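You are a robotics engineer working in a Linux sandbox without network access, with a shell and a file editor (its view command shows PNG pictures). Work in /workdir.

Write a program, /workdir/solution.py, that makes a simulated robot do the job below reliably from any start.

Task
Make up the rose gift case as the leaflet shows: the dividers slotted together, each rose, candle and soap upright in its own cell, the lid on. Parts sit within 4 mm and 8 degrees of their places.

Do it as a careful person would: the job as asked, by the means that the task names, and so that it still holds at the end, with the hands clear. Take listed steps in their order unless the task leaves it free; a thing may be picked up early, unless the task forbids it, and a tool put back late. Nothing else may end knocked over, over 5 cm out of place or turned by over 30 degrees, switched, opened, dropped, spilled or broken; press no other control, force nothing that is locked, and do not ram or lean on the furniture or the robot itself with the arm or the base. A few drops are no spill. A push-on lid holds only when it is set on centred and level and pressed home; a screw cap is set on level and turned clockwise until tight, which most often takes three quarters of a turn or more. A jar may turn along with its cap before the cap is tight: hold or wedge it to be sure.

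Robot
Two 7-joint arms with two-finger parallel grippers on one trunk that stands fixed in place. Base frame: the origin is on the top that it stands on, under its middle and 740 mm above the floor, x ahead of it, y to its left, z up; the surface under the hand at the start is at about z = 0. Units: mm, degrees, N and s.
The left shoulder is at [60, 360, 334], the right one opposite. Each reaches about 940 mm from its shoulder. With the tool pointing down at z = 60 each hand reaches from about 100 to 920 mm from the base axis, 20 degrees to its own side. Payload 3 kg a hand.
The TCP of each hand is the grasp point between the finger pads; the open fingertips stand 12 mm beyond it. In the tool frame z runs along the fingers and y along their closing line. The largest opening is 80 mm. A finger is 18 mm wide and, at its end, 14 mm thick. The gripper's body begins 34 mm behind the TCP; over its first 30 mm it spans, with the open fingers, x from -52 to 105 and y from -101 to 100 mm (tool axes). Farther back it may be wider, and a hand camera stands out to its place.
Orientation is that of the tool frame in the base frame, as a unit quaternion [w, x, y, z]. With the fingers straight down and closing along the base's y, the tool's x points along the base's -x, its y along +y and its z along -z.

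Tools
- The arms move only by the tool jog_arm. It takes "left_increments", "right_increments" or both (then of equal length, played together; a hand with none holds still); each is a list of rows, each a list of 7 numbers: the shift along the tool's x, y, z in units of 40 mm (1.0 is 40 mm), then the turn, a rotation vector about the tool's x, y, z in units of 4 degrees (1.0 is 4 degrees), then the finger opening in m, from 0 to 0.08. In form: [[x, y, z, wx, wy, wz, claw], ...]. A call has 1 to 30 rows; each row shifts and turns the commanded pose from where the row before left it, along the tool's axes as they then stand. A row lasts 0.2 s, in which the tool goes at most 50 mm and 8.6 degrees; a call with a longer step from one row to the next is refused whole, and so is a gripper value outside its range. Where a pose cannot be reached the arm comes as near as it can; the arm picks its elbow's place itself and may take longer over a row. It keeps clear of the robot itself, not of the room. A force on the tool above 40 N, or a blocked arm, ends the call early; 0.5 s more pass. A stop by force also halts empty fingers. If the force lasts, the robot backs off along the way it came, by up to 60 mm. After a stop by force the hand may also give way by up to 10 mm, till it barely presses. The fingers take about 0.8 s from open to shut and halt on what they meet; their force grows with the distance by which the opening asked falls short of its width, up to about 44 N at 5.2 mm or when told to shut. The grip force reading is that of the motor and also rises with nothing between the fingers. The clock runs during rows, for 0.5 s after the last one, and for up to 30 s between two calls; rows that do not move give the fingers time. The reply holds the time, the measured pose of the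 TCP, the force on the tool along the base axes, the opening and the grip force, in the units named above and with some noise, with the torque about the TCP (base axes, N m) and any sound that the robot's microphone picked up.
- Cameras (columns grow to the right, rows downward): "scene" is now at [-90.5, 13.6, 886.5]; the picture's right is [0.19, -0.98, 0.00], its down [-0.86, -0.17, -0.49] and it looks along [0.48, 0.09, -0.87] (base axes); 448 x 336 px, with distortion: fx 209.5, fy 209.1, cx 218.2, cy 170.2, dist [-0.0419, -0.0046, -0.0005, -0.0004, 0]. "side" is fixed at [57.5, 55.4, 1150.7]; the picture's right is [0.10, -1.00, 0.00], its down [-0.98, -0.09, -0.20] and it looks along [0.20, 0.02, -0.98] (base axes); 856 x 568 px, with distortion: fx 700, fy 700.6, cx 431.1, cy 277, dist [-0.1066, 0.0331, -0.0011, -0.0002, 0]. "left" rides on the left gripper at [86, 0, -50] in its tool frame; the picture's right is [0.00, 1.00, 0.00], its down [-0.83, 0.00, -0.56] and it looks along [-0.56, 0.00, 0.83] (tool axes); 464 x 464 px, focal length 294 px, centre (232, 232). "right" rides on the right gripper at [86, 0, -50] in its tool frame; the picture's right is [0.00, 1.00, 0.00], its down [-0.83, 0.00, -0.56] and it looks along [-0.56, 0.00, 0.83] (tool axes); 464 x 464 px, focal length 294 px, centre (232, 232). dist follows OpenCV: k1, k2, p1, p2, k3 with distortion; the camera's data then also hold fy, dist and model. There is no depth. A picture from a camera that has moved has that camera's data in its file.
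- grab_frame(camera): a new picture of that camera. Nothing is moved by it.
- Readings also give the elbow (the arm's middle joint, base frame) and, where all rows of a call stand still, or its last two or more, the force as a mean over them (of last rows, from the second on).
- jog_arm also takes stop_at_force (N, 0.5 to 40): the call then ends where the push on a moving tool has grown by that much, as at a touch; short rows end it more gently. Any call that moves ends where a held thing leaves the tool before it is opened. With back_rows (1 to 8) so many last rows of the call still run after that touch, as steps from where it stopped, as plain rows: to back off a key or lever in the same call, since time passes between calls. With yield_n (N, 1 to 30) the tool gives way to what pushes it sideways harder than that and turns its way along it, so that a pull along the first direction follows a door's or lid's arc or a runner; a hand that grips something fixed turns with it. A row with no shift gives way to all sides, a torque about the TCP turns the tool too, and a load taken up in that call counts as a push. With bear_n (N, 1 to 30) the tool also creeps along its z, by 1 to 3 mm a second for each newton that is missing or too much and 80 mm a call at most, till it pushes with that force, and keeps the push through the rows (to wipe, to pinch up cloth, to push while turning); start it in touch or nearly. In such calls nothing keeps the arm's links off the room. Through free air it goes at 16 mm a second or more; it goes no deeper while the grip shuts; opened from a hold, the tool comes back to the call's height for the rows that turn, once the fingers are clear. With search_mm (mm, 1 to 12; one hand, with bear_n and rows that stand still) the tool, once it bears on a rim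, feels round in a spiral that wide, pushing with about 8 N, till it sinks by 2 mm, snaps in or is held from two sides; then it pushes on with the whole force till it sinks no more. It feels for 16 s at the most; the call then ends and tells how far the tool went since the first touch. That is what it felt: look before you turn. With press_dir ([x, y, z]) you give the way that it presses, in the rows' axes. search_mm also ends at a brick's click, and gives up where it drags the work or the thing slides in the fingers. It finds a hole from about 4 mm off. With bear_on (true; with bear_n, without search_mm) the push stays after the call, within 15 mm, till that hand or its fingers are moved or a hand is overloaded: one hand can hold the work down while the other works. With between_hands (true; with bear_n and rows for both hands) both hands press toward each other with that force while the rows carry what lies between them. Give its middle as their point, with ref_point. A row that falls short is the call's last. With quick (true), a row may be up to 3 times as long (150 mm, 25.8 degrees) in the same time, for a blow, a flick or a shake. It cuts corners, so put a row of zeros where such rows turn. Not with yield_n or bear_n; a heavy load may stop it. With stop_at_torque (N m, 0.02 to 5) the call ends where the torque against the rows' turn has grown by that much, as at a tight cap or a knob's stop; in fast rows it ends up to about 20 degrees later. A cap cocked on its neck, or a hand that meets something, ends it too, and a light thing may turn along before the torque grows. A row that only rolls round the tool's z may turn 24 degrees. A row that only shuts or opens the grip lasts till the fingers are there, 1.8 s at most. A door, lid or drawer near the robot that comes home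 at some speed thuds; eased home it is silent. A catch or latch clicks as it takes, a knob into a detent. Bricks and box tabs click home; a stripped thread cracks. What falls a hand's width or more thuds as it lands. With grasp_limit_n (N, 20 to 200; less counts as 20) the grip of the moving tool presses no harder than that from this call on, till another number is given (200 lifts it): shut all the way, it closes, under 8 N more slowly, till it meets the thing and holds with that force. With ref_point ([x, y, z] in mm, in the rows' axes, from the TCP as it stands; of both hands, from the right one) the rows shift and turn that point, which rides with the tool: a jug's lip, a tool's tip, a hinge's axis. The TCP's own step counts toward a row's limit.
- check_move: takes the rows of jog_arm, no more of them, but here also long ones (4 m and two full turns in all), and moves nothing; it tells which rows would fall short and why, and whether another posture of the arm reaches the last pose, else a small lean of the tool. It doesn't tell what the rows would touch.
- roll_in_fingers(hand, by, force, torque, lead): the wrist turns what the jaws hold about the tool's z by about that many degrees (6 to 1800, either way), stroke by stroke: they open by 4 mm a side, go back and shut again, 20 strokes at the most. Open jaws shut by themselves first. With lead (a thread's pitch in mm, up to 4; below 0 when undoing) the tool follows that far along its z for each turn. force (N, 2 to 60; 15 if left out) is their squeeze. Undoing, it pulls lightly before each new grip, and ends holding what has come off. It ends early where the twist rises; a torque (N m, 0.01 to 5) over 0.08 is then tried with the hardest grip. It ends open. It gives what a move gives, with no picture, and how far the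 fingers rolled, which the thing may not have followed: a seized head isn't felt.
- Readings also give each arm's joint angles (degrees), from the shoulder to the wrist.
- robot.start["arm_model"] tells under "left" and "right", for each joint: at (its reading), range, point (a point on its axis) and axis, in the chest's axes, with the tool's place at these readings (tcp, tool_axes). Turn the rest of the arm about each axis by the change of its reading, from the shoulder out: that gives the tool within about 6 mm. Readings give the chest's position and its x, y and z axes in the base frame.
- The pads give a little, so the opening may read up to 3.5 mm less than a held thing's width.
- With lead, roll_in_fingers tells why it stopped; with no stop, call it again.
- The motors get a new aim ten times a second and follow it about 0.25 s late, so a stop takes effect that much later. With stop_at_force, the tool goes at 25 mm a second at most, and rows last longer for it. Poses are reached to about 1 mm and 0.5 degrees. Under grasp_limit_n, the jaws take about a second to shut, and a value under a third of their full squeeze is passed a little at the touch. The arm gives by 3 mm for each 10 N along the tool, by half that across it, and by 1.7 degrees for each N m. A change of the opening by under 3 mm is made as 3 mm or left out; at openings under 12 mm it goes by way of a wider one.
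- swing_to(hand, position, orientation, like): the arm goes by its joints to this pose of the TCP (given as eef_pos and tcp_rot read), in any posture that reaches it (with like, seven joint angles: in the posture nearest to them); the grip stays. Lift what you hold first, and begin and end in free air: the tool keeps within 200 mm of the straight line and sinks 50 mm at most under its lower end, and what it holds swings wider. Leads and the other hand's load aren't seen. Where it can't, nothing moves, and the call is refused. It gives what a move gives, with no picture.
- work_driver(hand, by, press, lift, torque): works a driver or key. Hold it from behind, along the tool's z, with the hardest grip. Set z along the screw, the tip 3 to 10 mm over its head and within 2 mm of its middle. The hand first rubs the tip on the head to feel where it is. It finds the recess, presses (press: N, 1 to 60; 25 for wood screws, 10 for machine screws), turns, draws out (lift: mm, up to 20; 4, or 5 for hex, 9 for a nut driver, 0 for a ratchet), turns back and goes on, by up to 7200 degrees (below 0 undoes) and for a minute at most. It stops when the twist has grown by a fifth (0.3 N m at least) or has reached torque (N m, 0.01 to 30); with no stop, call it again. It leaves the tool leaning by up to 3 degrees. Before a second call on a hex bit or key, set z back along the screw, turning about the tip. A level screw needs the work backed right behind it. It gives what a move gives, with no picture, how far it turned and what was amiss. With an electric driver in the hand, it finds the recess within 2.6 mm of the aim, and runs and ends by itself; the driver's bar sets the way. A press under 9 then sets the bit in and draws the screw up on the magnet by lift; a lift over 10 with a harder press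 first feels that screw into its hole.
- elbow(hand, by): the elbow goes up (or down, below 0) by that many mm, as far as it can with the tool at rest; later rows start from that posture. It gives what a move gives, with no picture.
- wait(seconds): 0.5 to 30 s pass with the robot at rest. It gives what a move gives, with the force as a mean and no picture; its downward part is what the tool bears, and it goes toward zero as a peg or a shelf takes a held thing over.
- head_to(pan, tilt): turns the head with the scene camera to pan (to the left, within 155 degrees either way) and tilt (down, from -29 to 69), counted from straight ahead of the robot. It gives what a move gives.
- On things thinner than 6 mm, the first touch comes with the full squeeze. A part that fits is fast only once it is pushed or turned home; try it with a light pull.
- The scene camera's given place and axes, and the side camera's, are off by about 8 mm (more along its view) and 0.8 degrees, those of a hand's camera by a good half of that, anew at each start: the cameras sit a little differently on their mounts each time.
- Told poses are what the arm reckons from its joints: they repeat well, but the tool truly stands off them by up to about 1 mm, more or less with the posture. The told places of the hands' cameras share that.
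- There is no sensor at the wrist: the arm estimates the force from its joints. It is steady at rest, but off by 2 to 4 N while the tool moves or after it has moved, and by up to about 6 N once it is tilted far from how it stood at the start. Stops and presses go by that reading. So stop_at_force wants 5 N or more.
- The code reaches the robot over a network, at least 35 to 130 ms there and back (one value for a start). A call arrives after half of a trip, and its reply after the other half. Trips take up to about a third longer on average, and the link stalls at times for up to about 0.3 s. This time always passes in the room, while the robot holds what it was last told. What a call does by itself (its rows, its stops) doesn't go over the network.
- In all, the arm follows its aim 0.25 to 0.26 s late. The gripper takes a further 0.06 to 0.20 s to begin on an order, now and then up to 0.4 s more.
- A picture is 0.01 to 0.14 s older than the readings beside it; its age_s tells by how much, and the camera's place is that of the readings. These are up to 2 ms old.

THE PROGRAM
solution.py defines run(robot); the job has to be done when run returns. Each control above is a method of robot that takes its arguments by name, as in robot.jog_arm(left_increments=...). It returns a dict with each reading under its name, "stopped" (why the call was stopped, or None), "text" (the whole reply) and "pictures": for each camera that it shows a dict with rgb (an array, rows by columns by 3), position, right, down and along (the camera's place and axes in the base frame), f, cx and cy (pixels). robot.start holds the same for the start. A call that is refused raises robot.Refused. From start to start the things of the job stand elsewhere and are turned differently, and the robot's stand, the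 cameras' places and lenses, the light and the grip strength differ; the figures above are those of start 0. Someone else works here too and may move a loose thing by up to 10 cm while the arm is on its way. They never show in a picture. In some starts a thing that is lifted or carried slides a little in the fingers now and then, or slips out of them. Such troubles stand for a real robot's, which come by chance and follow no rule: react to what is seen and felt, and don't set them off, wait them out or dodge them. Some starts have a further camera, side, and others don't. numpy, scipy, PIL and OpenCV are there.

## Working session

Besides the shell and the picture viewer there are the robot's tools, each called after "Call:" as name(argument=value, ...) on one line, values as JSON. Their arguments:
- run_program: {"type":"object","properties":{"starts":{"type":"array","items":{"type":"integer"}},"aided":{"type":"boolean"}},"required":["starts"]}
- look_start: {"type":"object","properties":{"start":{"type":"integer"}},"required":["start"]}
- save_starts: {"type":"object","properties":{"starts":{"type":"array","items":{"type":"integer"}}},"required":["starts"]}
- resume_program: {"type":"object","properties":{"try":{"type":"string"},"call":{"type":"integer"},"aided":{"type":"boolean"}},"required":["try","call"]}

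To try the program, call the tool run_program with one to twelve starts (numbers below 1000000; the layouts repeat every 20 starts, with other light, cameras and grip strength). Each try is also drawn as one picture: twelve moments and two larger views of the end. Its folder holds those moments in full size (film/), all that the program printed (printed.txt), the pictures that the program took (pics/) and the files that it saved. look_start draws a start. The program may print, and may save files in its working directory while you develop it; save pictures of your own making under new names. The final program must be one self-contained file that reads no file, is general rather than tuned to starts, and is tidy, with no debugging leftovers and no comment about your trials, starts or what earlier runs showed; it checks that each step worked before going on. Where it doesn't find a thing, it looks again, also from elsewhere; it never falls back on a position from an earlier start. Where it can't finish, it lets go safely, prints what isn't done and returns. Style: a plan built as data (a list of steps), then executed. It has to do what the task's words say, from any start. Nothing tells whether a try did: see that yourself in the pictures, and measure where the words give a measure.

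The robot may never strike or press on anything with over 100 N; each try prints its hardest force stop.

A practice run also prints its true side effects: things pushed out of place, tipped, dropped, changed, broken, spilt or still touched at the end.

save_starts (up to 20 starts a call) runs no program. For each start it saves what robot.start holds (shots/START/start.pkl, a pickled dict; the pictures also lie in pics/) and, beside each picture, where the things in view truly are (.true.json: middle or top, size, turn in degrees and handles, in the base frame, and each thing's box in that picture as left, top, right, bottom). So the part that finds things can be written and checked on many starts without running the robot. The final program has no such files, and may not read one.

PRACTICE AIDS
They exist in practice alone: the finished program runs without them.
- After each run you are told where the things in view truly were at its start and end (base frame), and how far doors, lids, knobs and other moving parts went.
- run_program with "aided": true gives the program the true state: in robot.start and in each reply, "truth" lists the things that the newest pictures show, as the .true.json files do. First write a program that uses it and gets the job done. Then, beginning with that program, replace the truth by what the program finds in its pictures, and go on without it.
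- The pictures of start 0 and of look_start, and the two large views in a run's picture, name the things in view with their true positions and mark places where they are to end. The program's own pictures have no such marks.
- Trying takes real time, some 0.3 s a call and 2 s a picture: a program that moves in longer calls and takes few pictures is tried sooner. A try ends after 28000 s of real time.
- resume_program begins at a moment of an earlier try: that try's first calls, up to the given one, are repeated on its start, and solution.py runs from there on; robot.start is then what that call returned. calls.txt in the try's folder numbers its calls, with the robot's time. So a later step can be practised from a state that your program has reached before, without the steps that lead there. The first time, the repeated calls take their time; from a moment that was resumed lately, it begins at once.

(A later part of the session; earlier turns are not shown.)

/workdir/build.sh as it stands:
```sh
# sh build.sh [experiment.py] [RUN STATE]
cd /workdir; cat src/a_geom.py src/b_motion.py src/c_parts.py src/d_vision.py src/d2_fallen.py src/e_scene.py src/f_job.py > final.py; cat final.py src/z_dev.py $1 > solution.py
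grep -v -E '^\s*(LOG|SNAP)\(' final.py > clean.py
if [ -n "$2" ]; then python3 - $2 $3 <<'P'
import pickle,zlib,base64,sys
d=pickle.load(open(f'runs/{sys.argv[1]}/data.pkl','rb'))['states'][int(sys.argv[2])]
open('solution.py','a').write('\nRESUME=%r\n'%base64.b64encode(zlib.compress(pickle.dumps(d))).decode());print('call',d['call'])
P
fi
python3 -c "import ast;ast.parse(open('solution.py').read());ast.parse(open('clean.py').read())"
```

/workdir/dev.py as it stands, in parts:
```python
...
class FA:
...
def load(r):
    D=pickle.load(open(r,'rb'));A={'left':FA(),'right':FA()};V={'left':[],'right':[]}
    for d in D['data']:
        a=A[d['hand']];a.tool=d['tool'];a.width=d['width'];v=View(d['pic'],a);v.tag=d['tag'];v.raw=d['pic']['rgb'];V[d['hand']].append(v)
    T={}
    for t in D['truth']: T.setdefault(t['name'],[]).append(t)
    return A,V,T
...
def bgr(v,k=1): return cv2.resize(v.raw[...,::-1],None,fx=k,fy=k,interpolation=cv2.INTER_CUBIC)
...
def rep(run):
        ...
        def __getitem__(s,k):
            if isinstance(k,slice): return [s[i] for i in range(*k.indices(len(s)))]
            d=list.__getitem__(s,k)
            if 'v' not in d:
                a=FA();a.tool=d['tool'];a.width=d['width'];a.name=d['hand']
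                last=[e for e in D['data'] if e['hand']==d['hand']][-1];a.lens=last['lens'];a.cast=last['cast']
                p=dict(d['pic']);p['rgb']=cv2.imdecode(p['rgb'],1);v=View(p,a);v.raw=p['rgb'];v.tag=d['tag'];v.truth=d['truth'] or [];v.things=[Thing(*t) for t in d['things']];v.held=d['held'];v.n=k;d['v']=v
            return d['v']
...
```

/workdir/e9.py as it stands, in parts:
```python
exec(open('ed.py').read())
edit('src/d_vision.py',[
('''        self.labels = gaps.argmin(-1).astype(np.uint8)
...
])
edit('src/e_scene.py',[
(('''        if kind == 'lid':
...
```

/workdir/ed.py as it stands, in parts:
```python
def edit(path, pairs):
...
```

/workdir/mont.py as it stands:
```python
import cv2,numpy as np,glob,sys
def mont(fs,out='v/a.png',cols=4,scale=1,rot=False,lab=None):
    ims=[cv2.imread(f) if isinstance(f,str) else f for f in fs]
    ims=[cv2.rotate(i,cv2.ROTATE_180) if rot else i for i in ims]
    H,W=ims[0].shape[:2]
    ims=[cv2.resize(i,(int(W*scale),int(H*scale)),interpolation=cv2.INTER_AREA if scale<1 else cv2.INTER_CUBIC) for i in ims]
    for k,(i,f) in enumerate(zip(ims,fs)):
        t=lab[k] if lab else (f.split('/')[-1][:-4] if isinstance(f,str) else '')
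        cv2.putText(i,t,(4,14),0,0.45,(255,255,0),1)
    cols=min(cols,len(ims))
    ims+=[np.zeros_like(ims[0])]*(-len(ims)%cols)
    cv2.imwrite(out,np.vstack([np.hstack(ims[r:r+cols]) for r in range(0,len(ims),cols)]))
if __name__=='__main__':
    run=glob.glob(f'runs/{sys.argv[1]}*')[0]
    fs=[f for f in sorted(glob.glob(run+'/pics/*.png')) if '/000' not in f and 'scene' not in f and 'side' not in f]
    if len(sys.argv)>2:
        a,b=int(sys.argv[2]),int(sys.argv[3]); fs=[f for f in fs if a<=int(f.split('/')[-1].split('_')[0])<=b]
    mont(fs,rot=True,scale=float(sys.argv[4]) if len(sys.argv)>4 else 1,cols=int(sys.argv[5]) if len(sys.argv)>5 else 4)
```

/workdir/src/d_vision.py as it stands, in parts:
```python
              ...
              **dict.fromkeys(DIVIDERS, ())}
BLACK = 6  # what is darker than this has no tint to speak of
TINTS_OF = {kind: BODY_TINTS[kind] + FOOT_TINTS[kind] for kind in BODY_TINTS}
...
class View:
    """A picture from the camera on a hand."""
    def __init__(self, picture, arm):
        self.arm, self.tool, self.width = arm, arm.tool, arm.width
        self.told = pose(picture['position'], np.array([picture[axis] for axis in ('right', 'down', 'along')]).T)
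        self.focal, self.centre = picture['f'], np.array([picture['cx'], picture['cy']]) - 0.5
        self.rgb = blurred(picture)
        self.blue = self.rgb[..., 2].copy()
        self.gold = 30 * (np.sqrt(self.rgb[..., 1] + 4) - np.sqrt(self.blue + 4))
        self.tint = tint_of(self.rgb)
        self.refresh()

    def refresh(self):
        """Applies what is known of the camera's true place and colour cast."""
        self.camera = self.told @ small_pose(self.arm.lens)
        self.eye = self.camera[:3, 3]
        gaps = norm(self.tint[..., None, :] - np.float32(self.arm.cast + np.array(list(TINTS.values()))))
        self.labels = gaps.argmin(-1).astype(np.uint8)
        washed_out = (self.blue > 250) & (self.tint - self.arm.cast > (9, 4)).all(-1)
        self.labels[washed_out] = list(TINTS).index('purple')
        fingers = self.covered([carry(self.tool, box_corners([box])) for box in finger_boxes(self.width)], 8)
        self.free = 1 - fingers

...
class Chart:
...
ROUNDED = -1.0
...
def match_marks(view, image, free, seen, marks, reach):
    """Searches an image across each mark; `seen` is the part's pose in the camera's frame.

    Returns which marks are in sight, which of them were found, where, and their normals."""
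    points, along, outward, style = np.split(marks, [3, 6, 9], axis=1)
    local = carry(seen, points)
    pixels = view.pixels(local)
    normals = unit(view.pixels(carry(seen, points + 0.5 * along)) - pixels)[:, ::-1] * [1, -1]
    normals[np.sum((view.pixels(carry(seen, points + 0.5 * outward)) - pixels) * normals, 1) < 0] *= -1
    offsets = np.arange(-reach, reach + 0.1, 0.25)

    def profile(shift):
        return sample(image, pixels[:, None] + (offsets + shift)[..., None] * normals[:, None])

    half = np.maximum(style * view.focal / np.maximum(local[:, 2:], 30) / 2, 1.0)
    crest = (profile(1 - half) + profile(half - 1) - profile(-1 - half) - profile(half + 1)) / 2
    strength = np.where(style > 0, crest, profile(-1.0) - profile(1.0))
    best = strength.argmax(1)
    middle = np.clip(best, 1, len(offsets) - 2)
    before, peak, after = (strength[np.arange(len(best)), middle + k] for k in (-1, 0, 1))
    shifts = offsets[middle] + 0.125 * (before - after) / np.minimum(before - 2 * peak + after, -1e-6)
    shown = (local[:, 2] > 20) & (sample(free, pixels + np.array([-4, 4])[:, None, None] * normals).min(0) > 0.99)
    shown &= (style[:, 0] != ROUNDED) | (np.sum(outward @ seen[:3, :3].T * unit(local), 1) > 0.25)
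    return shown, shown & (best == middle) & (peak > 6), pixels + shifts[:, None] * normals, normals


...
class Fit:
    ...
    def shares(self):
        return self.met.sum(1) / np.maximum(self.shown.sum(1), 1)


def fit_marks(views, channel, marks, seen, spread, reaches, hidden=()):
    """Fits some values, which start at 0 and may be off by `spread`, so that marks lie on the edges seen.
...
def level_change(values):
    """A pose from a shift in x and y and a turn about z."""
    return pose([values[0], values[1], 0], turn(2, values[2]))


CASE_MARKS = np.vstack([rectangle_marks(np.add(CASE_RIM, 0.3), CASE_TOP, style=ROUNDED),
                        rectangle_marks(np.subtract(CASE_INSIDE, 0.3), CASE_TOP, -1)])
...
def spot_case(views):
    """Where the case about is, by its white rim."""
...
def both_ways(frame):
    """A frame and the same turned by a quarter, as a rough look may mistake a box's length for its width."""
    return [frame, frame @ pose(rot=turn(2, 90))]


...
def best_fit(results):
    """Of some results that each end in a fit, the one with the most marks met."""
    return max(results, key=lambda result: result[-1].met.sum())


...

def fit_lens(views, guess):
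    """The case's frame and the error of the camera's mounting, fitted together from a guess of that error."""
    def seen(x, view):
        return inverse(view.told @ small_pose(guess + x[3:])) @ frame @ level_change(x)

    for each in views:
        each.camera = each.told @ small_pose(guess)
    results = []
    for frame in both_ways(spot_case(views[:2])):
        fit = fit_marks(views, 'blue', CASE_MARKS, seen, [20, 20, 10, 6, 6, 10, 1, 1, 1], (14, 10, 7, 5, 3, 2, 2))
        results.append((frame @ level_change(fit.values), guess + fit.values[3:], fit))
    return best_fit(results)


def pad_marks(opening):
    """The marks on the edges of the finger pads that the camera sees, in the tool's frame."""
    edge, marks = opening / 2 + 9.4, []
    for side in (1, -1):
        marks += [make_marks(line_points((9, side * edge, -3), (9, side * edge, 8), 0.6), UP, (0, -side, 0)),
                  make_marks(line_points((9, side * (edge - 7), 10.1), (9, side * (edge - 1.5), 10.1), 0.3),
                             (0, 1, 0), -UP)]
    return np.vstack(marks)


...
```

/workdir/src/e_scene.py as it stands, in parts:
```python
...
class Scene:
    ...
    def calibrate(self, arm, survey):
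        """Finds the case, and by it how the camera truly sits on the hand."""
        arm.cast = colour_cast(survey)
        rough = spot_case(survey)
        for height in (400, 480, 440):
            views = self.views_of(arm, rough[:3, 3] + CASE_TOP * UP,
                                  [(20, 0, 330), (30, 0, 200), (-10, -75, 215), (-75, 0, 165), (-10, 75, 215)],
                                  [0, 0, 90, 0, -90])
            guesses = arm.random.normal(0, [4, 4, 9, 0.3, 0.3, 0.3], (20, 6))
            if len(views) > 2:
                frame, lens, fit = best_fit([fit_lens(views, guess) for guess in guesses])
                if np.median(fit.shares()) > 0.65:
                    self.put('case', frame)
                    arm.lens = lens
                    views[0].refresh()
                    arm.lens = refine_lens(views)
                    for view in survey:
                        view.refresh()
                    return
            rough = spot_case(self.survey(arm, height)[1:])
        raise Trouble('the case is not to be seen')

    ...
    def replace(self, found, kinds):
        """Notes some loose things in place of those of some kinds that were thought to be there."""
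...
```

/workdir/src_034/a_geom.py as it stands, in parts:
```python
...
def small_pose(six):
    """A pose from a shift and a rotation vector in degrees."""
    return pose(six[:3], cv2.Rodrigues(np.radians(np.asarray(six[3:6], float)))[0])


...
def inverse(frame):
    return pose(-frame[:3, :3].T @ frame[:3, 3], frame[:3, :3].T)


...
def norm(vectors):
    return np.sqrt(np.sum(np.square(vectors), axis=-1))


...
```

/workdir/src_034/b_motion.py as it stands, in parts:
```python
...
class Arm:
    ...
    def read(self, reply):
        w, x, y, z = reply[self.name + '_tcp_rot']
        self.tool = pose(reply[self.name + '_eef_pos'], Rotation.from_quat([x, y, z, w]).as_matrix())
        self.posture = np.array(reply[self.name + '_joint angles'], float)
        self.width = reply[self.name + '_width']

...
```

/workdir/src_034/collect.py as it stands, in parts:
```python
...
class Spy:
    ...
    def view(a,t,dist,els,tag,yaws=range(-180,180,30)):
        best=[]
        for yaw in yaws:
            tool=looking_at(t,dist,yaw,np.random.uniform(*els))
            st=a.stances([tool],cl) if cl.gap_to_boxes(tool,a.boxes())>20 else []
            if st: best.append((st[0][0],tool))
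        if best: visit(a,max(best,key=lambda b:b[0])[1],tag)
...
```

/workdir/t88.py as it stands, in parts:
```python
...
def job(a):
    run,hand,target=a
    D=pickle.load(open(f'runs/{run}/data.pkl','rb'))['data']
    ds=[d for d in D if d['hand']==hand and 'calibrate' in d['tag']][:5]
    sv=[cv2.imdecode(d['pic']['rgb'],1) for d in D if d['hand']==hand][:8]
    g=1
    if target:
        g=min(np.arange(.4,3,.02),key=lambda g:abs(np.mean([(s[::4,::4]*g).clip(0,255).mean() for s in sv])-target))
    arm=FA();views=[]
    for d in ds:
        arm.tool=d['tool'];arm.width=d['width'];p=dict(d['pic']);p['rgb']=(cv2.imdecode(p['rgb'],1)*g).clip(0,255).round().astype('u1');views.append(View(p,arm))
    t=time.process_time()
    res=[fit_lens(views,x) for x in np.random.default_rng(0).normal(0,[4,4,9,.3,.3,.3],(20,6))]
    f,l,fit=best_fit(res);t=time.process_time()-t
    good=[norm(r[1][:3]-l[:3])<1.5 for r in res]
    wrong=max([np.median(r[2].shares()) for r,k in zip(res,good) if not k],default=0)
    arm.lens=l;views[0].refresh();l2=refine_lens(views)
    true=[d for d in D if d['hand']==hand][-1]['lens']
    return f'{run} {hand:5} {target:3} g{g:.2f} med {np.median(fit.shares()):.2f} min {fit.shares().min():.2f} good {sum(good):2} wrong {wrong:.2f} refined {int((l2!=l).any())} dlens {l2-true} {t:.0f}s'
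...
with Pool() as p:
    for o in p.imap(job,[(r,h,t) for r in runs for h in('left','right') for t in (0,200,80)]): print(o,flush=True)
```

```bash
cd /workdir; cat > e.py <<'E'
exec(open('ed.py').read())
edit('src/d_vision.py',[(('def fit_lens(views, guess):','def pad_marks'),'''def fit_lens(views, guesses):
    """The case's frame and the error of the camera's mounting, fitted together from some guesses of that error."""
    def seen(x, view):
        return inverse(view.told @ small_pose(guess + x[3:])) @ frame @ level_change(x)

    results = []
    for guess in guesses:
        for each in views:
            each.camera = each.told @ small_pose(guess)
        for frame in both_ways(spot_case(views[:2])):
            fit = fit_marks(views, 'blue', CASE_MARKS, seen, [20, 20, 10, 6, 6, 10, 1, 1, 1], (14, 10, 7, 5, 3, 2, 2))
            results.append((frame @ level_change(fit.values), guess + fit.values[3:], fit))
            if fit.shares().min() > 0.9:
                return results[-1]
    return best_fit(results)


'''),
("    shown &= (style[:, 0] != ROUNDED)","    shown &= np.minimum(profile(-2.0), profile(2.0))[:, len(offsets) // 2] < WHITE\n    shown &= (style[:, 0] != ROUNDED)"),
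("BLACK = 6  # what is darker than this has no tint to speak of","BLACK, WHITE = 6, 250  # beyond these a picture shows neither tints nor edges"),
("(self.blue > 250)","(self.blue > WHITE)")])
edit('src/e_scene.py',[("best_fit([fit_lens(views, guess) for guess in guesses])","fit_lens(views, guesses)"),("np.median(fit.shares()) > 0.65","np.median(fit.shares()) > 0.6")])
E
python3 e.py
python3 - <<'E'
import re
s=open('t88.py').read()
s=s.replace("res=[fit_lens(views,x) for x in np.random.default_rng(0).normal(0,[4,4,9,.3,.3,.3],(20,6))]","res=[fit_lens(views,np.random.default_rng(0).normal(0,[4,4,9,.3,.3,.3],(20,6)))]")
s=s.replace("[:8]\nwith","\nwith").replace("(0,200,80)","(200,)")
open('t88.py','w').write(s)
import cv2
print([cv2.imread(f'runs/035_start93/pics/{n:03d}_left.png').mean() for n in (12,16,21)])
E
OMP_NUM_THREADS=1 timeout 570 python3 t88.py
```

```text
[np.float64(189.1611641646849), np.float64(191.56852116775664), np.float64(204.25199415378518)]
033_start60 left  200 g1.88 med 0.94 min 0.87 good  1 wrong 0.00 refined 1 dlens [-0.28 -0.05 -0.12 -0.01  0.14 -0.03] 25s
033_start60 right 200 g1.84 med 0.93 min 0.92 good  1 wrong 0.00 refined 1 dlens [ 0.1  -0.33  0.17 -0.14 -0.03  0.04] 1s
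033_start62 left  200 g1.68 med 0.96 min 0.92 good  1 wrong 0.00 refined 1 dlens [-0.35 -0.31 -0.   -0.16  0.17 -0.06] 1s
033_start62 right 200 g1.78 med 0.97 min 0.96 good  1 wrong 0.00 refined 1 dlens [ 0.2  -0.24  0.02 -0.12 -0.09  0.03] 1s
033_start63 left  200 g1.68 med 0.75 min 0.59 good  1 wrong 0.00 refined 1 dlens [-0.9   0.13 -0.32  0.14  0.42 -0.16] 26s
033_start63 right 200 g2.20 med 0.96 min 0.93 good  1 wrong 0.00 refined 1 dlens [-0.02 -0.13  0.04 -0.08  0.   -0.02] 1s
033_start65 left  200 g1.70 med 0.93 min 0.81 good  1 wrong 0.00 refined 1 dlens [-1.   -0.44 -0.12 -0.2   0.45 -0.17] 27s
033_start65 right 200 g1.84 med 0.95 min 0.89 good  1 wrong 0.00 refined 1 dlens [ 0.12 -0.18  0.07 -0.12 -0.05  0.03] 26s
033_start66 left  200 g1.28 med 0.86 min 0.65 good  1 wrong 0.00 refined 1 dlens [-0.66 -0.18 -0.09 -0.07  0.29 -0.11] 32s
033_start66 right 200 g1.54 med 0.65 min 0.55 good  1 wrong 0.00 refined 1 dlens [ 0.79 -0.95  0.23 -0.52 -0.37  0.11] 24s
033_start67 left  200 g1.92 med 0.95 min 0.93 good  1 wrong 0.00 refined 1 dlens [-0.47 -0.34 -0.04 -0.17  0.2  -0.08] 1s
033_start67 right 200 g2.12 med 0.96 min 0.95 good  1 wrong 0.00 refined 1 dlens [ 0.21 -0.1  -0.03 -0.04 -0.09  0.03] 2s
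033_start68 left  200 g1.80 med 0.96 min 0.92 good  1 wrong 0.00 refined 1 dlens [-0.75  0.01  1.19 -0.23  0.05 -0.02] 1s
033_start68 right 200 g1.80 med 0.96 min 0.94 good  1 wrong 0.00 refined 1 dlens [ 0.14 -0.19  0.01 -0.1  -0.06  0.02] 1s
033_start71 left  200 g1.72 med 0.97 min 0.88 good  1 wrong 0.00 refined 1 dlens [-0.16 -0.03 -0.08  0.02  0.07 -0.05] 24s
033_start71 right 200 g1.74 med 0.97 min 0.90 good  1 wrong 0.00 refined 1 dlens [-0.09  0.03 -0.02  0.   -0.03 -0.13] 1s
033_start72 left  200 g1.78 med 0.78 min 0.55 good  1 wrong 0.00 refined 1 dlens [-0.28 -0.89  0.1  -0.53  0.13 -0.06] 24s
033_start72 right 200 g1.82 med 0.97 min 0.84 good  1 wrong 0.00 refined 1 dlens [-0.03 -0.25  0.07 -0.14 -0.02 -0.04] 24s
033_start73 left  200 g1.72 med 0.94 min 0.91 good  1 wrong 0.00 refined 1 dlens [-0.5  -0.14 -0.12 -0.05  0.23 -0.07] 1s
033_start73 right 200 g1.92 med 0.84 min 0.74 good  1 wrong 0.00 refined 1 dlens [-0.06 -0.63  0.2  -0.37  0.04  0.02] 27s
033_start78 left  200 g2.10 med 0.68 min 0.58 good  1 wrong 0.00 refined 1 dlens [-0.94 -1.36  0.16 -0.75  0.44 -0.13] 34s
033_start78 right 200 g1.46 med 0.92 min 0.71 good  1 wrong 0.00 refined 1 dlens [ 0.55 -0.04 -0.06 -0.   -0.28  0.07] 35s
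033_start79 left  200 g1.84 med 0.96 min 0.85 good  1 wrong 0.00 refined 1 dlens [ 0.07 -0.56  0.02 -0.3  -0.03  0.01] 36s
033_start79 right 200 g1.72 med 0.97 min 0.89 good  1 wrong 0.00 refined 1 dlens [ 0.12 -0.06 -0.02 -0.03 -0.06  0.01] 36s
```

```bash
cd /workdir; sed -i 's/np.median(fit.shares()) > 0.6:/np.median(fit.shares()) > 0.55:/' src/e_scene.py
python3 - <<'E'
import json
P=[json.load(open(f'runs/035_start{s}/pics/000_left.json'))['position'] for s in (93,77,94)]
print(P)
open('x_gain.py','w').write('''
_PLAIN = %r
_GAIN = {}
_vinit2 = View.__init__
def vinit2(self, picture, arm):
    p = arm.robot.start['pictures']['left']['position']
    if min(norm(np.subtract(p, q)) for q in _PLAIN) > 0.5:
        rgb = np.asarray(picture['rgb'])
        if arm.name not in _GAIN:
            _GAIN[arm.name] = min(np.arange(.4, 3, .02), key=lambda g: abs((rgb[::4, ::4] * g).clip(0, 255).mean() - 189)) if arm.name in HANDS else 1.0
            print('gain', arm.name, round(_GAIN[arm.name], 2))
        picture = dict(picture, rgb=(rgb * _GAIN[arm.name]).clip(0, 255).round().astype('u1'))
    _vinit2(self, picture, arm)
View.__init__ = vinit2
HANDS = ('right',)
''' % P)
E
sh build.sh x_gain.py; python3 lint.py
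```

```text
[[471.4, 58.0, 301.2], [459.9, 201.2, 373.9], [535.6, 205.8, 352.9]]
once: ['__str__']
attrs never read: {'gray'}
unused in lid_holds {'thing'}
unused in ways {'arm'}
2540 lines
```

Call:
run_program(starts=[93,77,94,66,72,81,89,90])

```text
start 93: the program ran to its end; ended at 1495 s after 1110 calls; force stops 0; side effects: none; picture: runs/036_start93/film.png
truly, at the start (base frame, mm): gift case middle [234.0, 5.0, 16.0], turned 104.0 degrees; long divider middle [165.0, 296.0, 21.0], turned -89.0 degrees; short divider middle [174.0, -301.0, 21.0], turned -86.0 degrees; long divider middle [205.0, 297.0, 21.0], turned -89.0 degrees; short divider middle [214.0, -299.0, 21.0], turned -86.0 degrees; votive candle middle [269.0, -217.0, 28.0], turned -86.0 degrees; votive candle middle [260.0, -297.0, 28.0], turned -60.0 degrees; rose bloom middle [280.0, -372.0, 29.0], turned -86.0 degrees; rose bloom middle [329.0, -134.0, 18.0], turned -174.0 degrees; rose bloom middle [339.0, -271.0, 29.0], turned 52.0 degrees; rose bloom middle [355.0, -440.0, 18.0], turned 1.0 degrees; round soap middle [414.0, -206.0, 27.0], turned -86.0 degrees; round soap middle [464.0, -283.0, 24.0], turned -91.0 degrees; rose bloom middle [346.0, -348.0, 29.0], turned -128.0 degrees; clear case lid middle [375.0, 386.0, 47.0], turned 53.0 degrees; gift case leaflet middle [589.0, 10.0, 133.0], turned -91.0 degrees
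truly, at the end (base frame, mm): gift case middle [234.0, 4.0, 16.0], turned 104.0 degrees; long divider middle [260.0, 11.0, 18.0], turned -76.0 degrees; short divider middle [241.0, -25.0, 18.0], turned -166.0 degrees; long divider middle [207.0, -2.0, 18.0], turned 104.0 degrees; short divider middle [227.0, 34.0, 18.0], turned -166.0 degrees; votive candle middle [219.0, 65.0, 25.0], turned -164.0 degrees; votive candle middle [248.0, -55.0, 25.0], turned 179.0 degrees; rose bloom middle [272.0, 77.0, 26.0], turned -150.0 degrees; rose bloom middle [303.0, -39.0, 26.0], turned -58.0 degrees; rose bloom middle [166.0, 51.0, 26.0], turned -6.0 degrees; rose bloom middle [196.0, -68.0, 26.0], turned -82.0 degrees; round soap middle [181.0, -8.0, 24.0], turned -165.0 degrees; round soap middle [287.0, 18.0, 24.0], turned -44.0 degrees; rose bloom middle [234.0, 5.0, 26.0], turned -171.0 degrees; clear case lid middle [234.0, 5.0, 52.0], turned -76.0 degrees
candle at (1, 0): the candle is off its place
soap at (0, 1): the soap is off its place
red rose at (-1, 1): the candle cannot be made out
The gift case is made up.

start 77: the program ran to its end; ended at 933 s after 761 calls; force stops 0; side effects: none; picture: runs/036_start77/film.png
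truly, at the start (base frame, mm): gift case middle [376.0, 53.0, 16.0], turned -83.0 degrees; long divider middle [214.0, 305.0, 21.0], turned -74.0 degrees; short divider middle [230.0, -230.0, 21.0], turned -90.0 degrees; long divider middle [252.0, 316.0, 21.0], turned -74.0 degrees; short divider middle [270.0, -230.0, 21.0], turned -90.0 degrees; votive candle middle [419.0, -94.0, 24.0], turned 6.0 degrees; votive candle middle [330.0, -230.0, 28.0], turned -90.0 degrees; rose bloom middle [341.0, -332.0, 29.0], turned -37.0 degrees; rose bloom middle [403.0, -152.0, 29.0], turned -90.0 degrees; rose bloom middle [403.0, -230.0, 29.0], turned -90.0 degrees; rose bloom middle [488.0, -294.0, 29.0], turned -179.0 degrees; round soap middle [492.0, -141.0, 27.0], turned 120.0 degrees; round soap middle [497.0, -221.0, 27.0], turned -118.0 degrees; rose bloom middle [470.0, -383.0, 18.0], turned -1.0 degrees; clear case lid middle [387.0, 354.0, 48.0], turned -74.0 degrees; gift case trimmings board middle [360.0, -230.0, 9.0], turned -90.0 degrees
truly, at the end (base frame, mm): gift case middle [376.0, 54.0, 16.0], turned -83.0 degrees; long divider middle [403.0, 57.0, 18.0], turned -83.0 degrees; short divider middle [379.0, 24.0, 18.0], turned -173.0 degrees; long divider middle [349.0, 50.0, 18.0], turned -83.0 degrees; short divider middle [372.0, 84.0, 18.0], turned 7.0 degrees; votive candle middle [384.0, -8.0, 25.0], turned 49.0 degrees; votive candle middle [368.0, 114.0, 25.0], turned -70.0 degrees; rose bloom middle [328.0, -14.0, 26.0], turned -86.0 degrees; rose bloom middle [439.0, 0.0, 26.0], turned -70.0 degrees; rose bloom middle [424.0, 121.0, 26.0], turned -71.0 degrees; rose bloom middle [314.0, 107.0, 26.0], turned -139.0 degrees; round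 soap middle [321.0, 47.0, 24.0], turned 145.0 degrees; round soap middle [429.0, 60.0, 24.0], turned -94.0 degrees; rose bloom middle [376.0, 52.0, 26.0], turned -36.0 degrees; clear case lid middle [375.0, 53.0, 52.0], turned -83.0 degrees
candle at (-1, 0): the candle is not where it was
The gift case is made up.

start 94: the program ran to its end; ended at 1023 s after 786 calls; force stops 0; side effects: none; picture: runs/036_start94/film.png
truly, at the start (base frame, mm): gift case middle [388.0, 103.0, 16.0], turned -15.0 degrees; long divider middle [227.0, 374.0, 21.0], turned -82.0 degrees; short divider middle [218.0, -258.0, 21.0], turned -74.0 degrees; long divider middle [267.0, 380.0, 21.0], turned -82.0 degrees; short divider middle [256.0, -247.0, 21.0], turned -74.0 degrees; votive candle middle [292.0, -155.0, 28.0], turned -74.0 degrees; votive candle middle [343.0, -257.0, 28.0], turned -13.0 degrees; rose bloom middle [334.0, -386.0, 18.0], turned 158.0 degrees; rose bloom middle [345.0, -107.0, 29.0], turned -97.0 degrees; rose bloom middle [409.0, -242.0, 29.0], turned 95.0 degrees; rose bloom middle [408.0, -321.0, 29.0], turned -3.0 degrees; round soap middle [432.0, -115.0, 27.0], turned -74.0 degrees; round soap middle [454.0, -190.0, 27.0], turned -74.0 degrees; rose bloom middle [502.0, -243.0, 29.0], turned -84.0 degrees; clear case lid middle [488.0, 456.0, 46.0], turned -81.0 degrees; gift case leaflet middle [635.0, 55.0, 133.0], turned -90.0 degrees
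truly, at the end (base frame, mm): gift case middle [388.0, 103.0, 16.0], turned -15.0 degrees; long divider middle [396.0, 130.0, 18.0], turned 165.0 degrees; short divider middle [418.0, 96.0, 18.0], turned -105.0 degrees; long divider middle [382.0, 77.0, 18.0], turned -15.0 degrees; short divider middle [359.0, 111.0, 18.0], turned -105.0 degrees; votive candle middle [448.0, 88.0, 25.0], turned -55.0 degrees; votive candle middle [329.0, 118.0, 25.0], turned -61.0 degrees; rose bloom middle [461.0, 141.0, 26.0], turned -13.0 degrees; rose bloom middle [316.0, 66.0, 26.0], turned -99.0 degrees; rose bloom middle [343.0, 172.0, 26.0], turned 122.0 degrees; rose bloom middle [434.0, 34.0, 26.0], turned 0.0 degrees; round soap middle [402.0, 156.0, 24.0], turned -92.0 degrees; round soap middle [375.0, 49.0, 24.0], turned -47.0 degrees; rose bloom middle [388.0, 103.0, 26.0], turned -71.0 degrees; clear case lid middle [389.0, 102.0, 52.0], turned 165.0 degrees
long divider at (0, -0.5): the left arm stopped in row 2 (left hand): the arm was blocked (arm near the robot's body); the commanded pose is now the measured one
The gift case is made up.

start 66: the program ran to its end; ended at 1521 s after 1199 calls; force stops 0; side effects: none; picture: runs/036_start66/film.png
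truly, at the start (base frame, mm): gift case middle [313.0, 50.0, 16.0], turned -4.0 degrees; long divider middle [213.0, 325.0, 21.0], turned -83.0 degrees; short divider middle [227.0, -225.0, 21.0], turned -91.0 degrees; long divider middle [253.0, 330.0, 21.0], turned -83.0 degrees; short divider middle [267.0, -225.0, 21.0], turned -91.0 degrees; votive candle middle [328.0, -148.0, 28.0], turned -91.0 degrees; votive candle middle [305.0, -227.0, 28.0], turned 162.0 degrees; rose bloom middle [343.0, -321.0, 29.0], turned 88.0 degrees; rose bloom middle [401.0, -149.0, 29.0], turned -91.0 degrees; rose bloom middle [426.0, -243.0, 29.0], turned -156.0 degrees; rose bloom middle [399.0, -305.0, 29.0], turned -91.0 degrees; round soap middle [472.0, -108.0, 27.0], turned -44.0 degrees; round soap middle [502.0, -247.0, 27.0], turned -10.0 degrees; rose bloom middle [477.0, -340.0, 29.0], turned 46.0 degrees; clear case lid middle [419.0, 441.0, 46.0], turned 78.0 degrees; gift case leaflet middle [627.0, 14.0, 133.0], turned -90.0 degrees
truly, at the end (base frame, mm): gift case middle [313.0, 50.0, 16.0], turned -5.0 degrees; long divider middle [316.0, 76.0, 18.0], turned -5.0 degrees; short divider middle [344.0, 46.0, 18.0], turned -95.0 degrees; long divider middle [311.0, 22.0, 18.0], turned -5.0 degrees; short divider middle [283.0, 51.0, 18.0], turned -94.0 degrees; votive candle middle [253.0, 55.0, 25.0], turned -143.0 degrees; votive candle middle [376.0, 44.0, 25.0], turned -161.0 degrees; rose bloom middle [377.0, 101.0, 26.0], turned 103.0 degrees; rose bloom middle [257.0, 109.0, 26.0], turned -116.0 degrees; rose bloom middle [248.0, 0.0, 26.0], turned -113.0 degrees; rose bloom middle [370.0, -10.0, 26.0], turned -77.0 degrees; round soap middle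 [310.0, -5.0, 24.0], turned -12.0 degrees; round soap middle [318.0, 104.0, 24.0], turned 49.0 degrees; rose bloom middle [313.0, 49.0, 26.0], turned 85.0 degrees; clear case lid middle [314.0, 49.0, 52.0], turned -4.0 degrees
gain left 1.0
gain right 1.56
first look: the case is not to be seen
long divider at (0, -0.5): the case is not to be seen
candle at (1, 0): the left arm stopped in row 5 (left hand): the held thing left the tool; the commanded pose is now the measured one
soap at (0, 1): the soap is not where it was
soap at (0, -1): the right arm stopped in row 6 (right hand): the held thing left the tool; the commanded pose is now the measured one
red rose at (1, -1): the right arm stopped (right hand): the held thing left the tool; the commanded pose is now the measured one
lid: the left arm stopped in row 4 (left hand): the held thing left the tool; the commanded pose is now the measured one
The gift case is made up.

start 72: the program ran to its end; ended at 321 s after 269 calls; force stops 0; side effects: none; picture: runs/036_start72/film.png
truly, at the start (base frame, mm): gift case middle [356.0, -48.0, 16.0], turned -2.0 degrees; long divider middle [206.0, 247.0, 21.0], turned -77.0 degrees; short divider middle [230.0, -330.0, 21.0], turned -90.0 degrees; long divider middle [245.0, 256.0, 21.0], turned -77.0 degrees; short divider middle [270.0, -330.0, 21.0], turned -90.0 degrees; votive candle middle [330.0, -252.0, 28.0], turned -90.0 degrees; votive candle middle [330.0, -330.0, 28.0], turned -90.0 degrees; rose bloom middle [337.0, -394.0, 29.0], turned 93.0 degrees; rose bloom middle [403.0, -252.0, 29.0], turned -90.0 degrees; rose bloom middle [403.0, -330.0, 29.0], turned -90.0 degrees; rose bloom middle [403.0, -408.0, 29.0],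 turned -90.0 degrees; round soap middle [491.0, -212.0, 27.0], turned -160.0 degrees; round soap middle [499.0, -358.0, 27.0], turned -65.0 degrees; rose bloom middle [482.0, -432.0, 29.0], turned 93.0 degrees; clear case lid middle [373.0, 360.0, 48.0], turned 102.0 degrees; gift case leaflet middle [638.0, -34.0, 133.0], turned -89.0 degrees
truly, at the end (base frame, mm): gift case middle [356.0, -48.0, 16.0], turned -2.0 degrees; long divider middle [206.0, 247.0, 21.0], turned -77.0 degrees; short divider middle [230.0, -330.0, 21.0], turned -90.0 degrees; long divider middle [245.0, 256.0, 21.0], turned -77.0 degrees; short divider middle [270.0, -330.0, 21.0], turned -90.0 degrees; votive candle middle [330.0, -252.0, 28.0], turned -90.0 degrees; votive candle middle [330.0, -330.0, 28.0], turned -90.0 degrees; rose bloom middle [337.0, -394.0, 29.0], turned 93.0 degrees; rose bloom middle [403.0, -252.0, 29.0], turned -90.0 degrees; rose bloom middle [403.0, -330.0, 29.0], turned -90.0 degrees; rose bloom middle [403.0, -408.0, 29.0], turned -90.0 degrees; round soap middle [491.0, -212.0, 27.0], turned -160.0 degrees; round soap middle [499.0, -358.0, 27.0], turned -65.0 degrees; rose bloom middle [482.0, -432.0, 29.0], turned 93.0 degrees; clear case lid middle [373.0, 360.0, 48.0], turned 102.0 degrees
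gain left 1.0
gain right 1.82
first look: the case is not to be seen
first look: the case is not to be seen
first look: the case is not to be seen
Not done: long divider at (0, 0.5), long divider at (0, -0.5), short divider at (0.5, 0), short divider at (-0.5, 0), candle at (1, 0), candle at (-1, 0), soap at (0, 1), soap at (0, -1), white rose at (0, 0), red rose at (1, 1), red rose at (1, -1), red rose at (-1, 1), red rose at (-1, -1), lid

start 81: the program ran to its end; ended at 1554 s after 1189 calls; force stops 0; side effects: none; picture: runs/036_start81/film.png
truly, at the start (base frame, mm): gift case middle [378.0, 69.0, 16.0], turned -89.0 degrees; long divider middle [216.0, 367.0, 21.0], turned -78.0 degrees; short divider middle [227.0, -233.0, 21.0], turned -90.0 degrees; long divider middle [256.0, 375.0, 21.0], turned -78.0 degrees; short divider middle [267.0, -232.0, 21.0], turned -90.0 degrees; votive candle middle [327.0, -154.0, 28.0], turned -90.0 degrees; votive candle middle [327.0, -232.0, 28.0], turned -90.0 degrees; rose bloom middle [322.0, -293.0, 29.0], turned 83.0 degrees; rose bloom middle [538.0, -321.0, 18.0], turned 89.0 degrees; rose bloom middle [478.0, -211.0, 29.0], turned -105.0 degrees; rose bloom middle [281.0, -71.0, 18.0], turned 1.0 degrees; round soap middle [469.0, -100.0, 24.0], turned 111.0 degrees; round soap middle [401.0, -288.0, 27.0], turned -1.0 degrees; rose bloom middle [436.0, -385.0, 18.0], turned 178.0 degrees; clear case lid middle [405.0, 388.0, 48.0], turned -76.0 degrees; gift case leaflet middle [633.0, 10.0, 133.0], turned -89.0 degrees
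truly, at the end (base frame, mm): gift case middle [379.0, 70.0, 16.0], turned -89.0 degrees; long divider middle [406.0, 70.0, 18.0], turned -89.0 degrees; short divider middle [379.0, 39.0, 18.0], turned 1.0 degrees; long divider middle [351.0, 69.0, 18.0], turned -89.0 degrees; short divider middle [378.0, 100.0, 18.0], turned -179.0 degrees; votive candle middle [379.0, 130.0, 25.0], turned -148.0 degrees; votive candle middle [380.0, 9.0, 25.0], turned -50.0 degrees; rose bloom middle [432.0, 130.0, 26.0], turned 110.0 degrees; rose bloom middle [324.0, 10.0, 26.0], turned 151.0 degrees; rose bloom middle [324.0, 130.0, 26.0], turned -28.0 degrees; rose bloom middle [433.0, 10.0, 26.0], turned -137.0 degrees; round soap middle [434.0, 70.0, 24.0], turned 115.0 degrees; round soap middle [324.0, 68.0, 24.0], turned 11.0 degrees; rose bloom middle [378.0, 70.0, 26.0], turned 23.0 degrees; clear case lid middle [378.0, 69.0, 52.0], turned -89.0 degrees
gain left 1.0
gain right 2.0
candle at (1, 0): the left arm stopped in row 7 (left hand): the held thing left the tool; the commanded pose is now the measured one
red rose at (-1, 1): the candle cannot be made out
red rose at (-1, -1): the candle cannot be made out
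The gift case is made up.

start 89: the program ran to its end; ended at 1880 s after 1498 calls; force stops 1, the hardest at 40 N; side effects: none; picture: runs/036_start89/film.png
truly, at the start (base frame, mm): gift case middle [312.0, 38.0, 16.0], turned 82.0 degrees; long divider middle [184.0, 298.0, 21.0], turned -88.0 degrees; short divider middle [180.0, -280.0, 21.0], turned -90.0 degrees; long divider middle [224.0, 299.0, 21.0], turned -88.0 degrees; short divider middle [220.0, -280.0, 21.0], turned -90.0 degrees; votive candle middle [231.0, -145.0, 24.0], turned -150.0 degrees; votive candle middle [260.0, -261.0, 28.0], turned -95.0 degrees; rose bloom middle [282.0, -391.0, 29.0], turned 11.0 degrees; rose bloom middle [347.0, -218.0, 29.0], turned 151.0 degrees; rose bloom middle [342.0, -325.0, 29.0], turned -149.0 degrees; rose bloom middle [397.0, -398.0, 29.0], turned -113.0 degrees; round soap middle [438.0, -144.0, 23.0], turned 134.0 degrees; round soap middle [449.0, -300.0, 27.0], turned 2.0 degrees; rose bloom middle [499.0, -418.0, 18.0], turned -113.0 degrees; clear case lid middle [386.0, 393.0, 46.0], turned -5.0 degrees; gift case leaflet middle [586.0, -4.0, 133.0], turned -90.0 degrees
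truly, at the end (base frame, mm): gift case middle [307.0, 38.0, 16.0], turned 82.0 degrees; long divider middle [334.0, 34.0, 18.0], turned -99.0 degrees; short divider middle [302.0, 7.0, 18.0], turned 172.0 degrees; long divider middle [280.0, 42.0, 18.0], turned -98.0 degrees; short divider middle [312.0, 68.0, 18.0], turned 171.0 degrees; votive candle middle [296.0, -24.0, 25.0], turned -115.0 degrees; votive candle middle [317.0, 97.0, 25.0], turned -127.0 degrees; rose bloom middle [282.0, -391.0, 29.0], turned 11.0 degrees; rose bloom middle [347.0, -218.0, 29.0], turned 151.0 degrees; rose bloom middle [342.0, -325.0, 29.0], turned -149.0 degrees; rose bloom middle [397.0, -398.0, 29.0], turned -113.0 degrees; round soap middle [253.0, 46.0, 24.0], turned 139.0 degrees; round soap middle [361.0, 29.0, 24.0], turned 26.0 degrees; rose bloom middle [499.0, -418.0, 18.0], turned -113.0 degrees; clear case lid middle [386.0, 393.0, 46.0], turned -5.0 degrees
gain left 1.0
gain right 1.66
soap at (0, 1): the soap is off its place
white rose at (0, 0): the white rose is not where it was
white rose at (0, 0): the white rose is not where it was
white rose at (0, 0): no white rose is to be seen
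white rose at (0, 0): no white rose is to be seen
white rose at (0, 0): the white rose is not where it was
white rose at (0, 0): no white rose is to be seen
white rose at (0, 0): no white rose is to be seen
white rose at (0, 0): no white rose is to be seen
white rose at (0, 0): no white rose is to be seen
looking for a white rose: the left hand cannot look at [687. 172.   0.]
white rose at (0, 0): no white rose is to be seen
looking for a white rose: the left arm stopped (left hand): the force on the tool passed its limit at 40 N (the readings are from after the stop); the commanded pose is now the measured one
white rose at (0, 0): no white rose is to be seen
white rose at (0, 0): no white rose is to be seen
looking for a white rose: the left hand cannot look at [659. 223.   0.]
white rose at (0, 0): no white rose is to be seen
white rose at (0, 0): no white rose is to be seen
looking for a white rose: the left hand cannot look at [673. 107.   0.]
white rose at (0, 0): no white rose is to be seen
white rose at (0, 0): no white rose is to be seen
looking for a white rose: the right hand cannot look at [664.  69.   0.]
white rose at (0, 0): no white rose is to be seen
white rose at (0, 0): no white rose is to be seen
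white rose at (0, 0): no white rose is to be seen
Not done: white rose at (0, 0), red rose at (1, 1), red rose at (1, -1), red rose at (-1, 1), red rose at (-1, -1), lid

start 90: the program ran to its end; ended at 672 s after 429 calls; force stops 0; side effects: none; picture: runs/036_start90/film.png
truly, at the start (base frame, mm): gift case middle [317.0, 53.0, 16.0], turned 90.0 degrees; long divider middle [233.0, 319.0, 21.0], turned -90.0 degrees; short divider middle [219.0, -229.0, 21.0], turned -89.0 degrees; long divider middle [273.0, 319.0, 21.0], turned -90.0 degrees; short divider middle [259.0, -229.0, 21.0], turned -89.0 degrees; votive candle middle [293.0, -71.0, 19.0], turned 179.0 degrees; votive candle middle [280.0, -362.0, 25.0], turned 10.0 degrees; rose bloom middle [313.0, -286.0, 29.0], turned 13.0 degrees; rose bloom middle [391.0, -149.0, 29.0], turned -89.0 degrees; rose bloom middle [392.0, -227.0, 29.0], turned -89.0 degrees; rose bloom middle [479.0, -315.0, 29.0], turned 87.0 degrees; round soap middle [464.0, -111.0, 27.0], turned 177.0 degrees; round soap middle [465.0, -206.0, 27.0], turned -125.0 degrees; rose bloom middle [309.0, -215.0, 29.0], turned 100.0 degrees; clear case lid middle [413.0, 318.0, 48.0], turned -90.0 degrees; gift case leaflet middle [640.0, 76.0, 133.0], turned -91.0 degrees
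truly, at the end (base frame, mm): gift case middle [317.0, 53.0, 16.0], turned 90.0 degrees; long divider middle [233.0, 319.0, 21.0], turned -90.0 degrees; short divider middle [219.0, -229.0, 21.0], turned -89.0 degrees; long divider middle [273.0, 319.0, 21.0], turned -90.0 degrees; short divider middle [259.0, -229.0, 21.0], turned -89.0 degrees; votive candle middle [293.0, -71.0, 19.0], turned 179.0 degrees; votive candle middle [280.0, -362.0, 25.0], turned 10.0 degrees; rose bloom middle [313.0, -286.0, 29.0], turned 13.0 degrees; rose bloom middle [391.0, -149.0, 29.0], turned -89.0 degrees; rose bloom middle [392.0, -227.0, 29.0], turned -89.0 degrees; rose bloom middle [479.0, -315.0, 29.0], turned 87.0 degrees; round soap middle [464.0, -111.0, 27.0], turned 177.0 degrees; round soap middle [465.0, -206.0, 27.0], turned -125.0 degrees; rose bloom middle [309.0, -215.0, 29.0], turned 100.0 degrees; clear case lid middle [413.0, 318.0, 48.0], turned -90.0 degrees
gain left 1.0
gain right 1.82
first look: the case is not to be seen
first look: the case is not to be seen
first look: the case is not to be seen
Not done: long divider at (0, 0.5), long divider at (0, -0.5), short divider at (0.5, 0), short divider at (-0.5, 0), candle at (1, 0), candle at (-1, 0), soap at (0, 1), soap at (0, -1), white rose at (0, 0), red rose at (1, 1), red rose at (1, -1), red rose at (-1, 1), red rose at (-1, -1), lid
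```

```bash
cd /workdir; grep -n -B12 -A8 'blocked' runs/036_start94/log.txt | cut -c1-220; echo; grep -n -B8 -A4 'passed its limit' runs/036_start89/log.txt | cut -c1-220
cat > t89.py <<'E'
exec(open('dev.py').read())
ims=[];lab=[]
for r in ('036_start72','036_start90','036_start66'):
    V=rep(r);ks=[k for k in range(len(V)) if list.__getitem__(V,k)['hand']=='right'][:8]
    print(r,'sat',np.mean([(V[k].raw[...,0]>250).mean() for k in ks]).round(2),np.mean([(V[k].raw.min(-1)>250).mean() for k in ks]).round(2),np.mean([V[k].raw.mean() for k in ks]).round())
    for k in ks[1:7]: ims.append(bgr(V[k]));lab.append(f'{r} {k}')
mont(ims,cols=6,scale=.66,rot=True,lab=lab)
E
python3 t89.py
```

```text
123-  ## 135 swing r 172.6 [ 399.6 -470.4  560.2] [-13 -33  -3 117  -2  96   4] 0 F [2.4 0.7 0.1] w 12.5  
124-  ## 136 jog_a l 175.0 [400.2 470.2 559.8] [-13 -33  -3 117  -2  96   4] 2 F [-3.   0.6 -2.7] w 12.2  
125-  ## 137 swing l 176.6 [435.7 402.  325.3] [-22 -14  26 134 -19  86   4] 0 F [-2.9  2.1 -1.1] w 12.2  
126-  ## 138 swing l 178.3 [346.8 327.6 146.3] [-32   4  56 151 -34  75   4] 0 F [-0.8  2.6 -1.8] w 12.2  
127-  ## 139 swing l 179.7 [240.9 262.9  84.3] [-40  16  81 164 -46  66   3] 0 F [ 0.1  2.3 -0.4] w 12.2  
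128-  pic 24 attempt/clear_up/set_aside/take
129-divider [ 0.  -1.1  0. ] 86 86 1.5
130-  ## 144 jog_a l 181.8 [242.  267.2  81.7] [-40  16  79 164 -47  65   3] 1 F [-1.5  3.1 -0.2] w 12.2  
131-  ## 145 jog_a l 184.8 [237.9 295.   32.5] [-25  26  55 164 -63  64  13] 12 F [-1.7  1.7 -1.4] w 12.2  
132-  ## 146 jog_a l 186.0 [237.9 295.   32.5] [-25  26  55 164 -63  64  13] 2 F [-1.7  1.8 -1.4] w 2.6  
133-gripped 2.6
134-  ## 147 jog_a l 187.3 [237.6 295.4  43.7] [-23  20  55 165 -57  60   9] 2 F [-0.5  2.2 -3.6] w 2.6  
135:  ## 148 jog_a l 188.7 [237.7 295.4  54.1] [-12  11  48 167 -49  55   2] 4 F [-1.8  2.4 -3. ] w 2.6 stopped in row 2 (left hand): the arm was blocked (arm near the robot's body); the commanded pose is now the measure
136:TROUBLE the left arm stopped in row 2 (left hand): the arm was blocked (arm near the robot's body); the commanded pose is now the measured one 
137-  ## 149 jog_a l 191.0 [237.5 295.3 124.4] [  3 -17  44 173 -18  58 -25] 7 F [-1.4  2.3 -0.9] w 2.6  
138-===== long divider at (0, -0.5)
139-  state 2 call 149 
140-  ## 151 jog_a l 194.1 [351.  319.1  92.4] [-13   7  38 156 -50  59 -14] 6 F [-0.9  2.5 -1.1] w 2.6  
141-put down at [351.2 319.8  32.5] 134.99
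142-  pic 25 put down
143-  ## 154 jog_a l 196.9 [351.1 318.9  48.7] [-12  18  34 153 -59  59  -6] 5 F [-0.1  2.1 -1.1] w 2.6  
144-  ## 155 jog_a l 199.3 [350.9 318.9  32.8] [-10  22  32 152 -62  59  -3] 20 F [-0.8  1.6 -0.2] w 2.6 stopped in row 9 (left hand): the force on the tool changed by as much as was asked; the commanded pose now lies on

866-  pic 165 search/<lambda>/survey
867-lid [384.2 392.2   5.1] 2.57 656 705
868-TROUBLE no white rose is to be seen 
869-===== white rose at (0, 0)
870-  state 21 call 950 
871-  ## 951 swing l 1207.8 [387.7 -85.3 319.8] [ 39  12  18 103  -9  82 -21] 0 F [ 0.4  2.8 -1.2] w 53.0  
872-  ## 952 swing l 1209.0 [ 355.3 -144.1  355.4] [ 38  11  28 101 -17  78 -36] 0 F [-1.7  1.6 -0.3] w 53.0  
873-  ## 953 swing l 1210.9 [511.1  -9.  260.5] [ 29  14  19 112 -36  66 -53] 0 F [-1.5  1.1 -1.2] w 53.0  
874:  ## 954 swing l 1212.2 [572.8 110.6 195.7] [ 23  17  13 120 -51  57 -65] 0 F [-4.2  1.6  2.3] w 53.0 stopped (left hand): the force on the tool passed its limit at 40 N (the readings are from after the stop); the co
875:TROUBLE the left arm stopped (left hand): the force on the tool passed its limit at 40 N (the readings are from after the stop); the commanded pose is now the measured one 
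876-  ## 955 swing l 1214.4 [503.7  68.4 185. ] [ 26  15  16 122 -36  61 -42] 0 F [ 0.9  1.5 -2.5] w 53.0  
877-  ## 956 swing l 1215.7 [426.   29.  179.5] [ 28  14  19 124 -20  64 -19] 0 F [ 0.3  2.7 -2.5] w 53.0  
878-  ## 957 swing l 1217.0 [342.5  -8.  180.4] [ 32  12  21 125  -5  68   4] 0 F [-0.4  2.4 -1.6] w 53.0  
879-  pic 166 <lambda>/look_in_case/inspect
036_start72 sat 0.55 0.2 199.0
036_start90 sat 0.39 0.18 190.0
036_start66 sat 0.4 0.17 193.0
```

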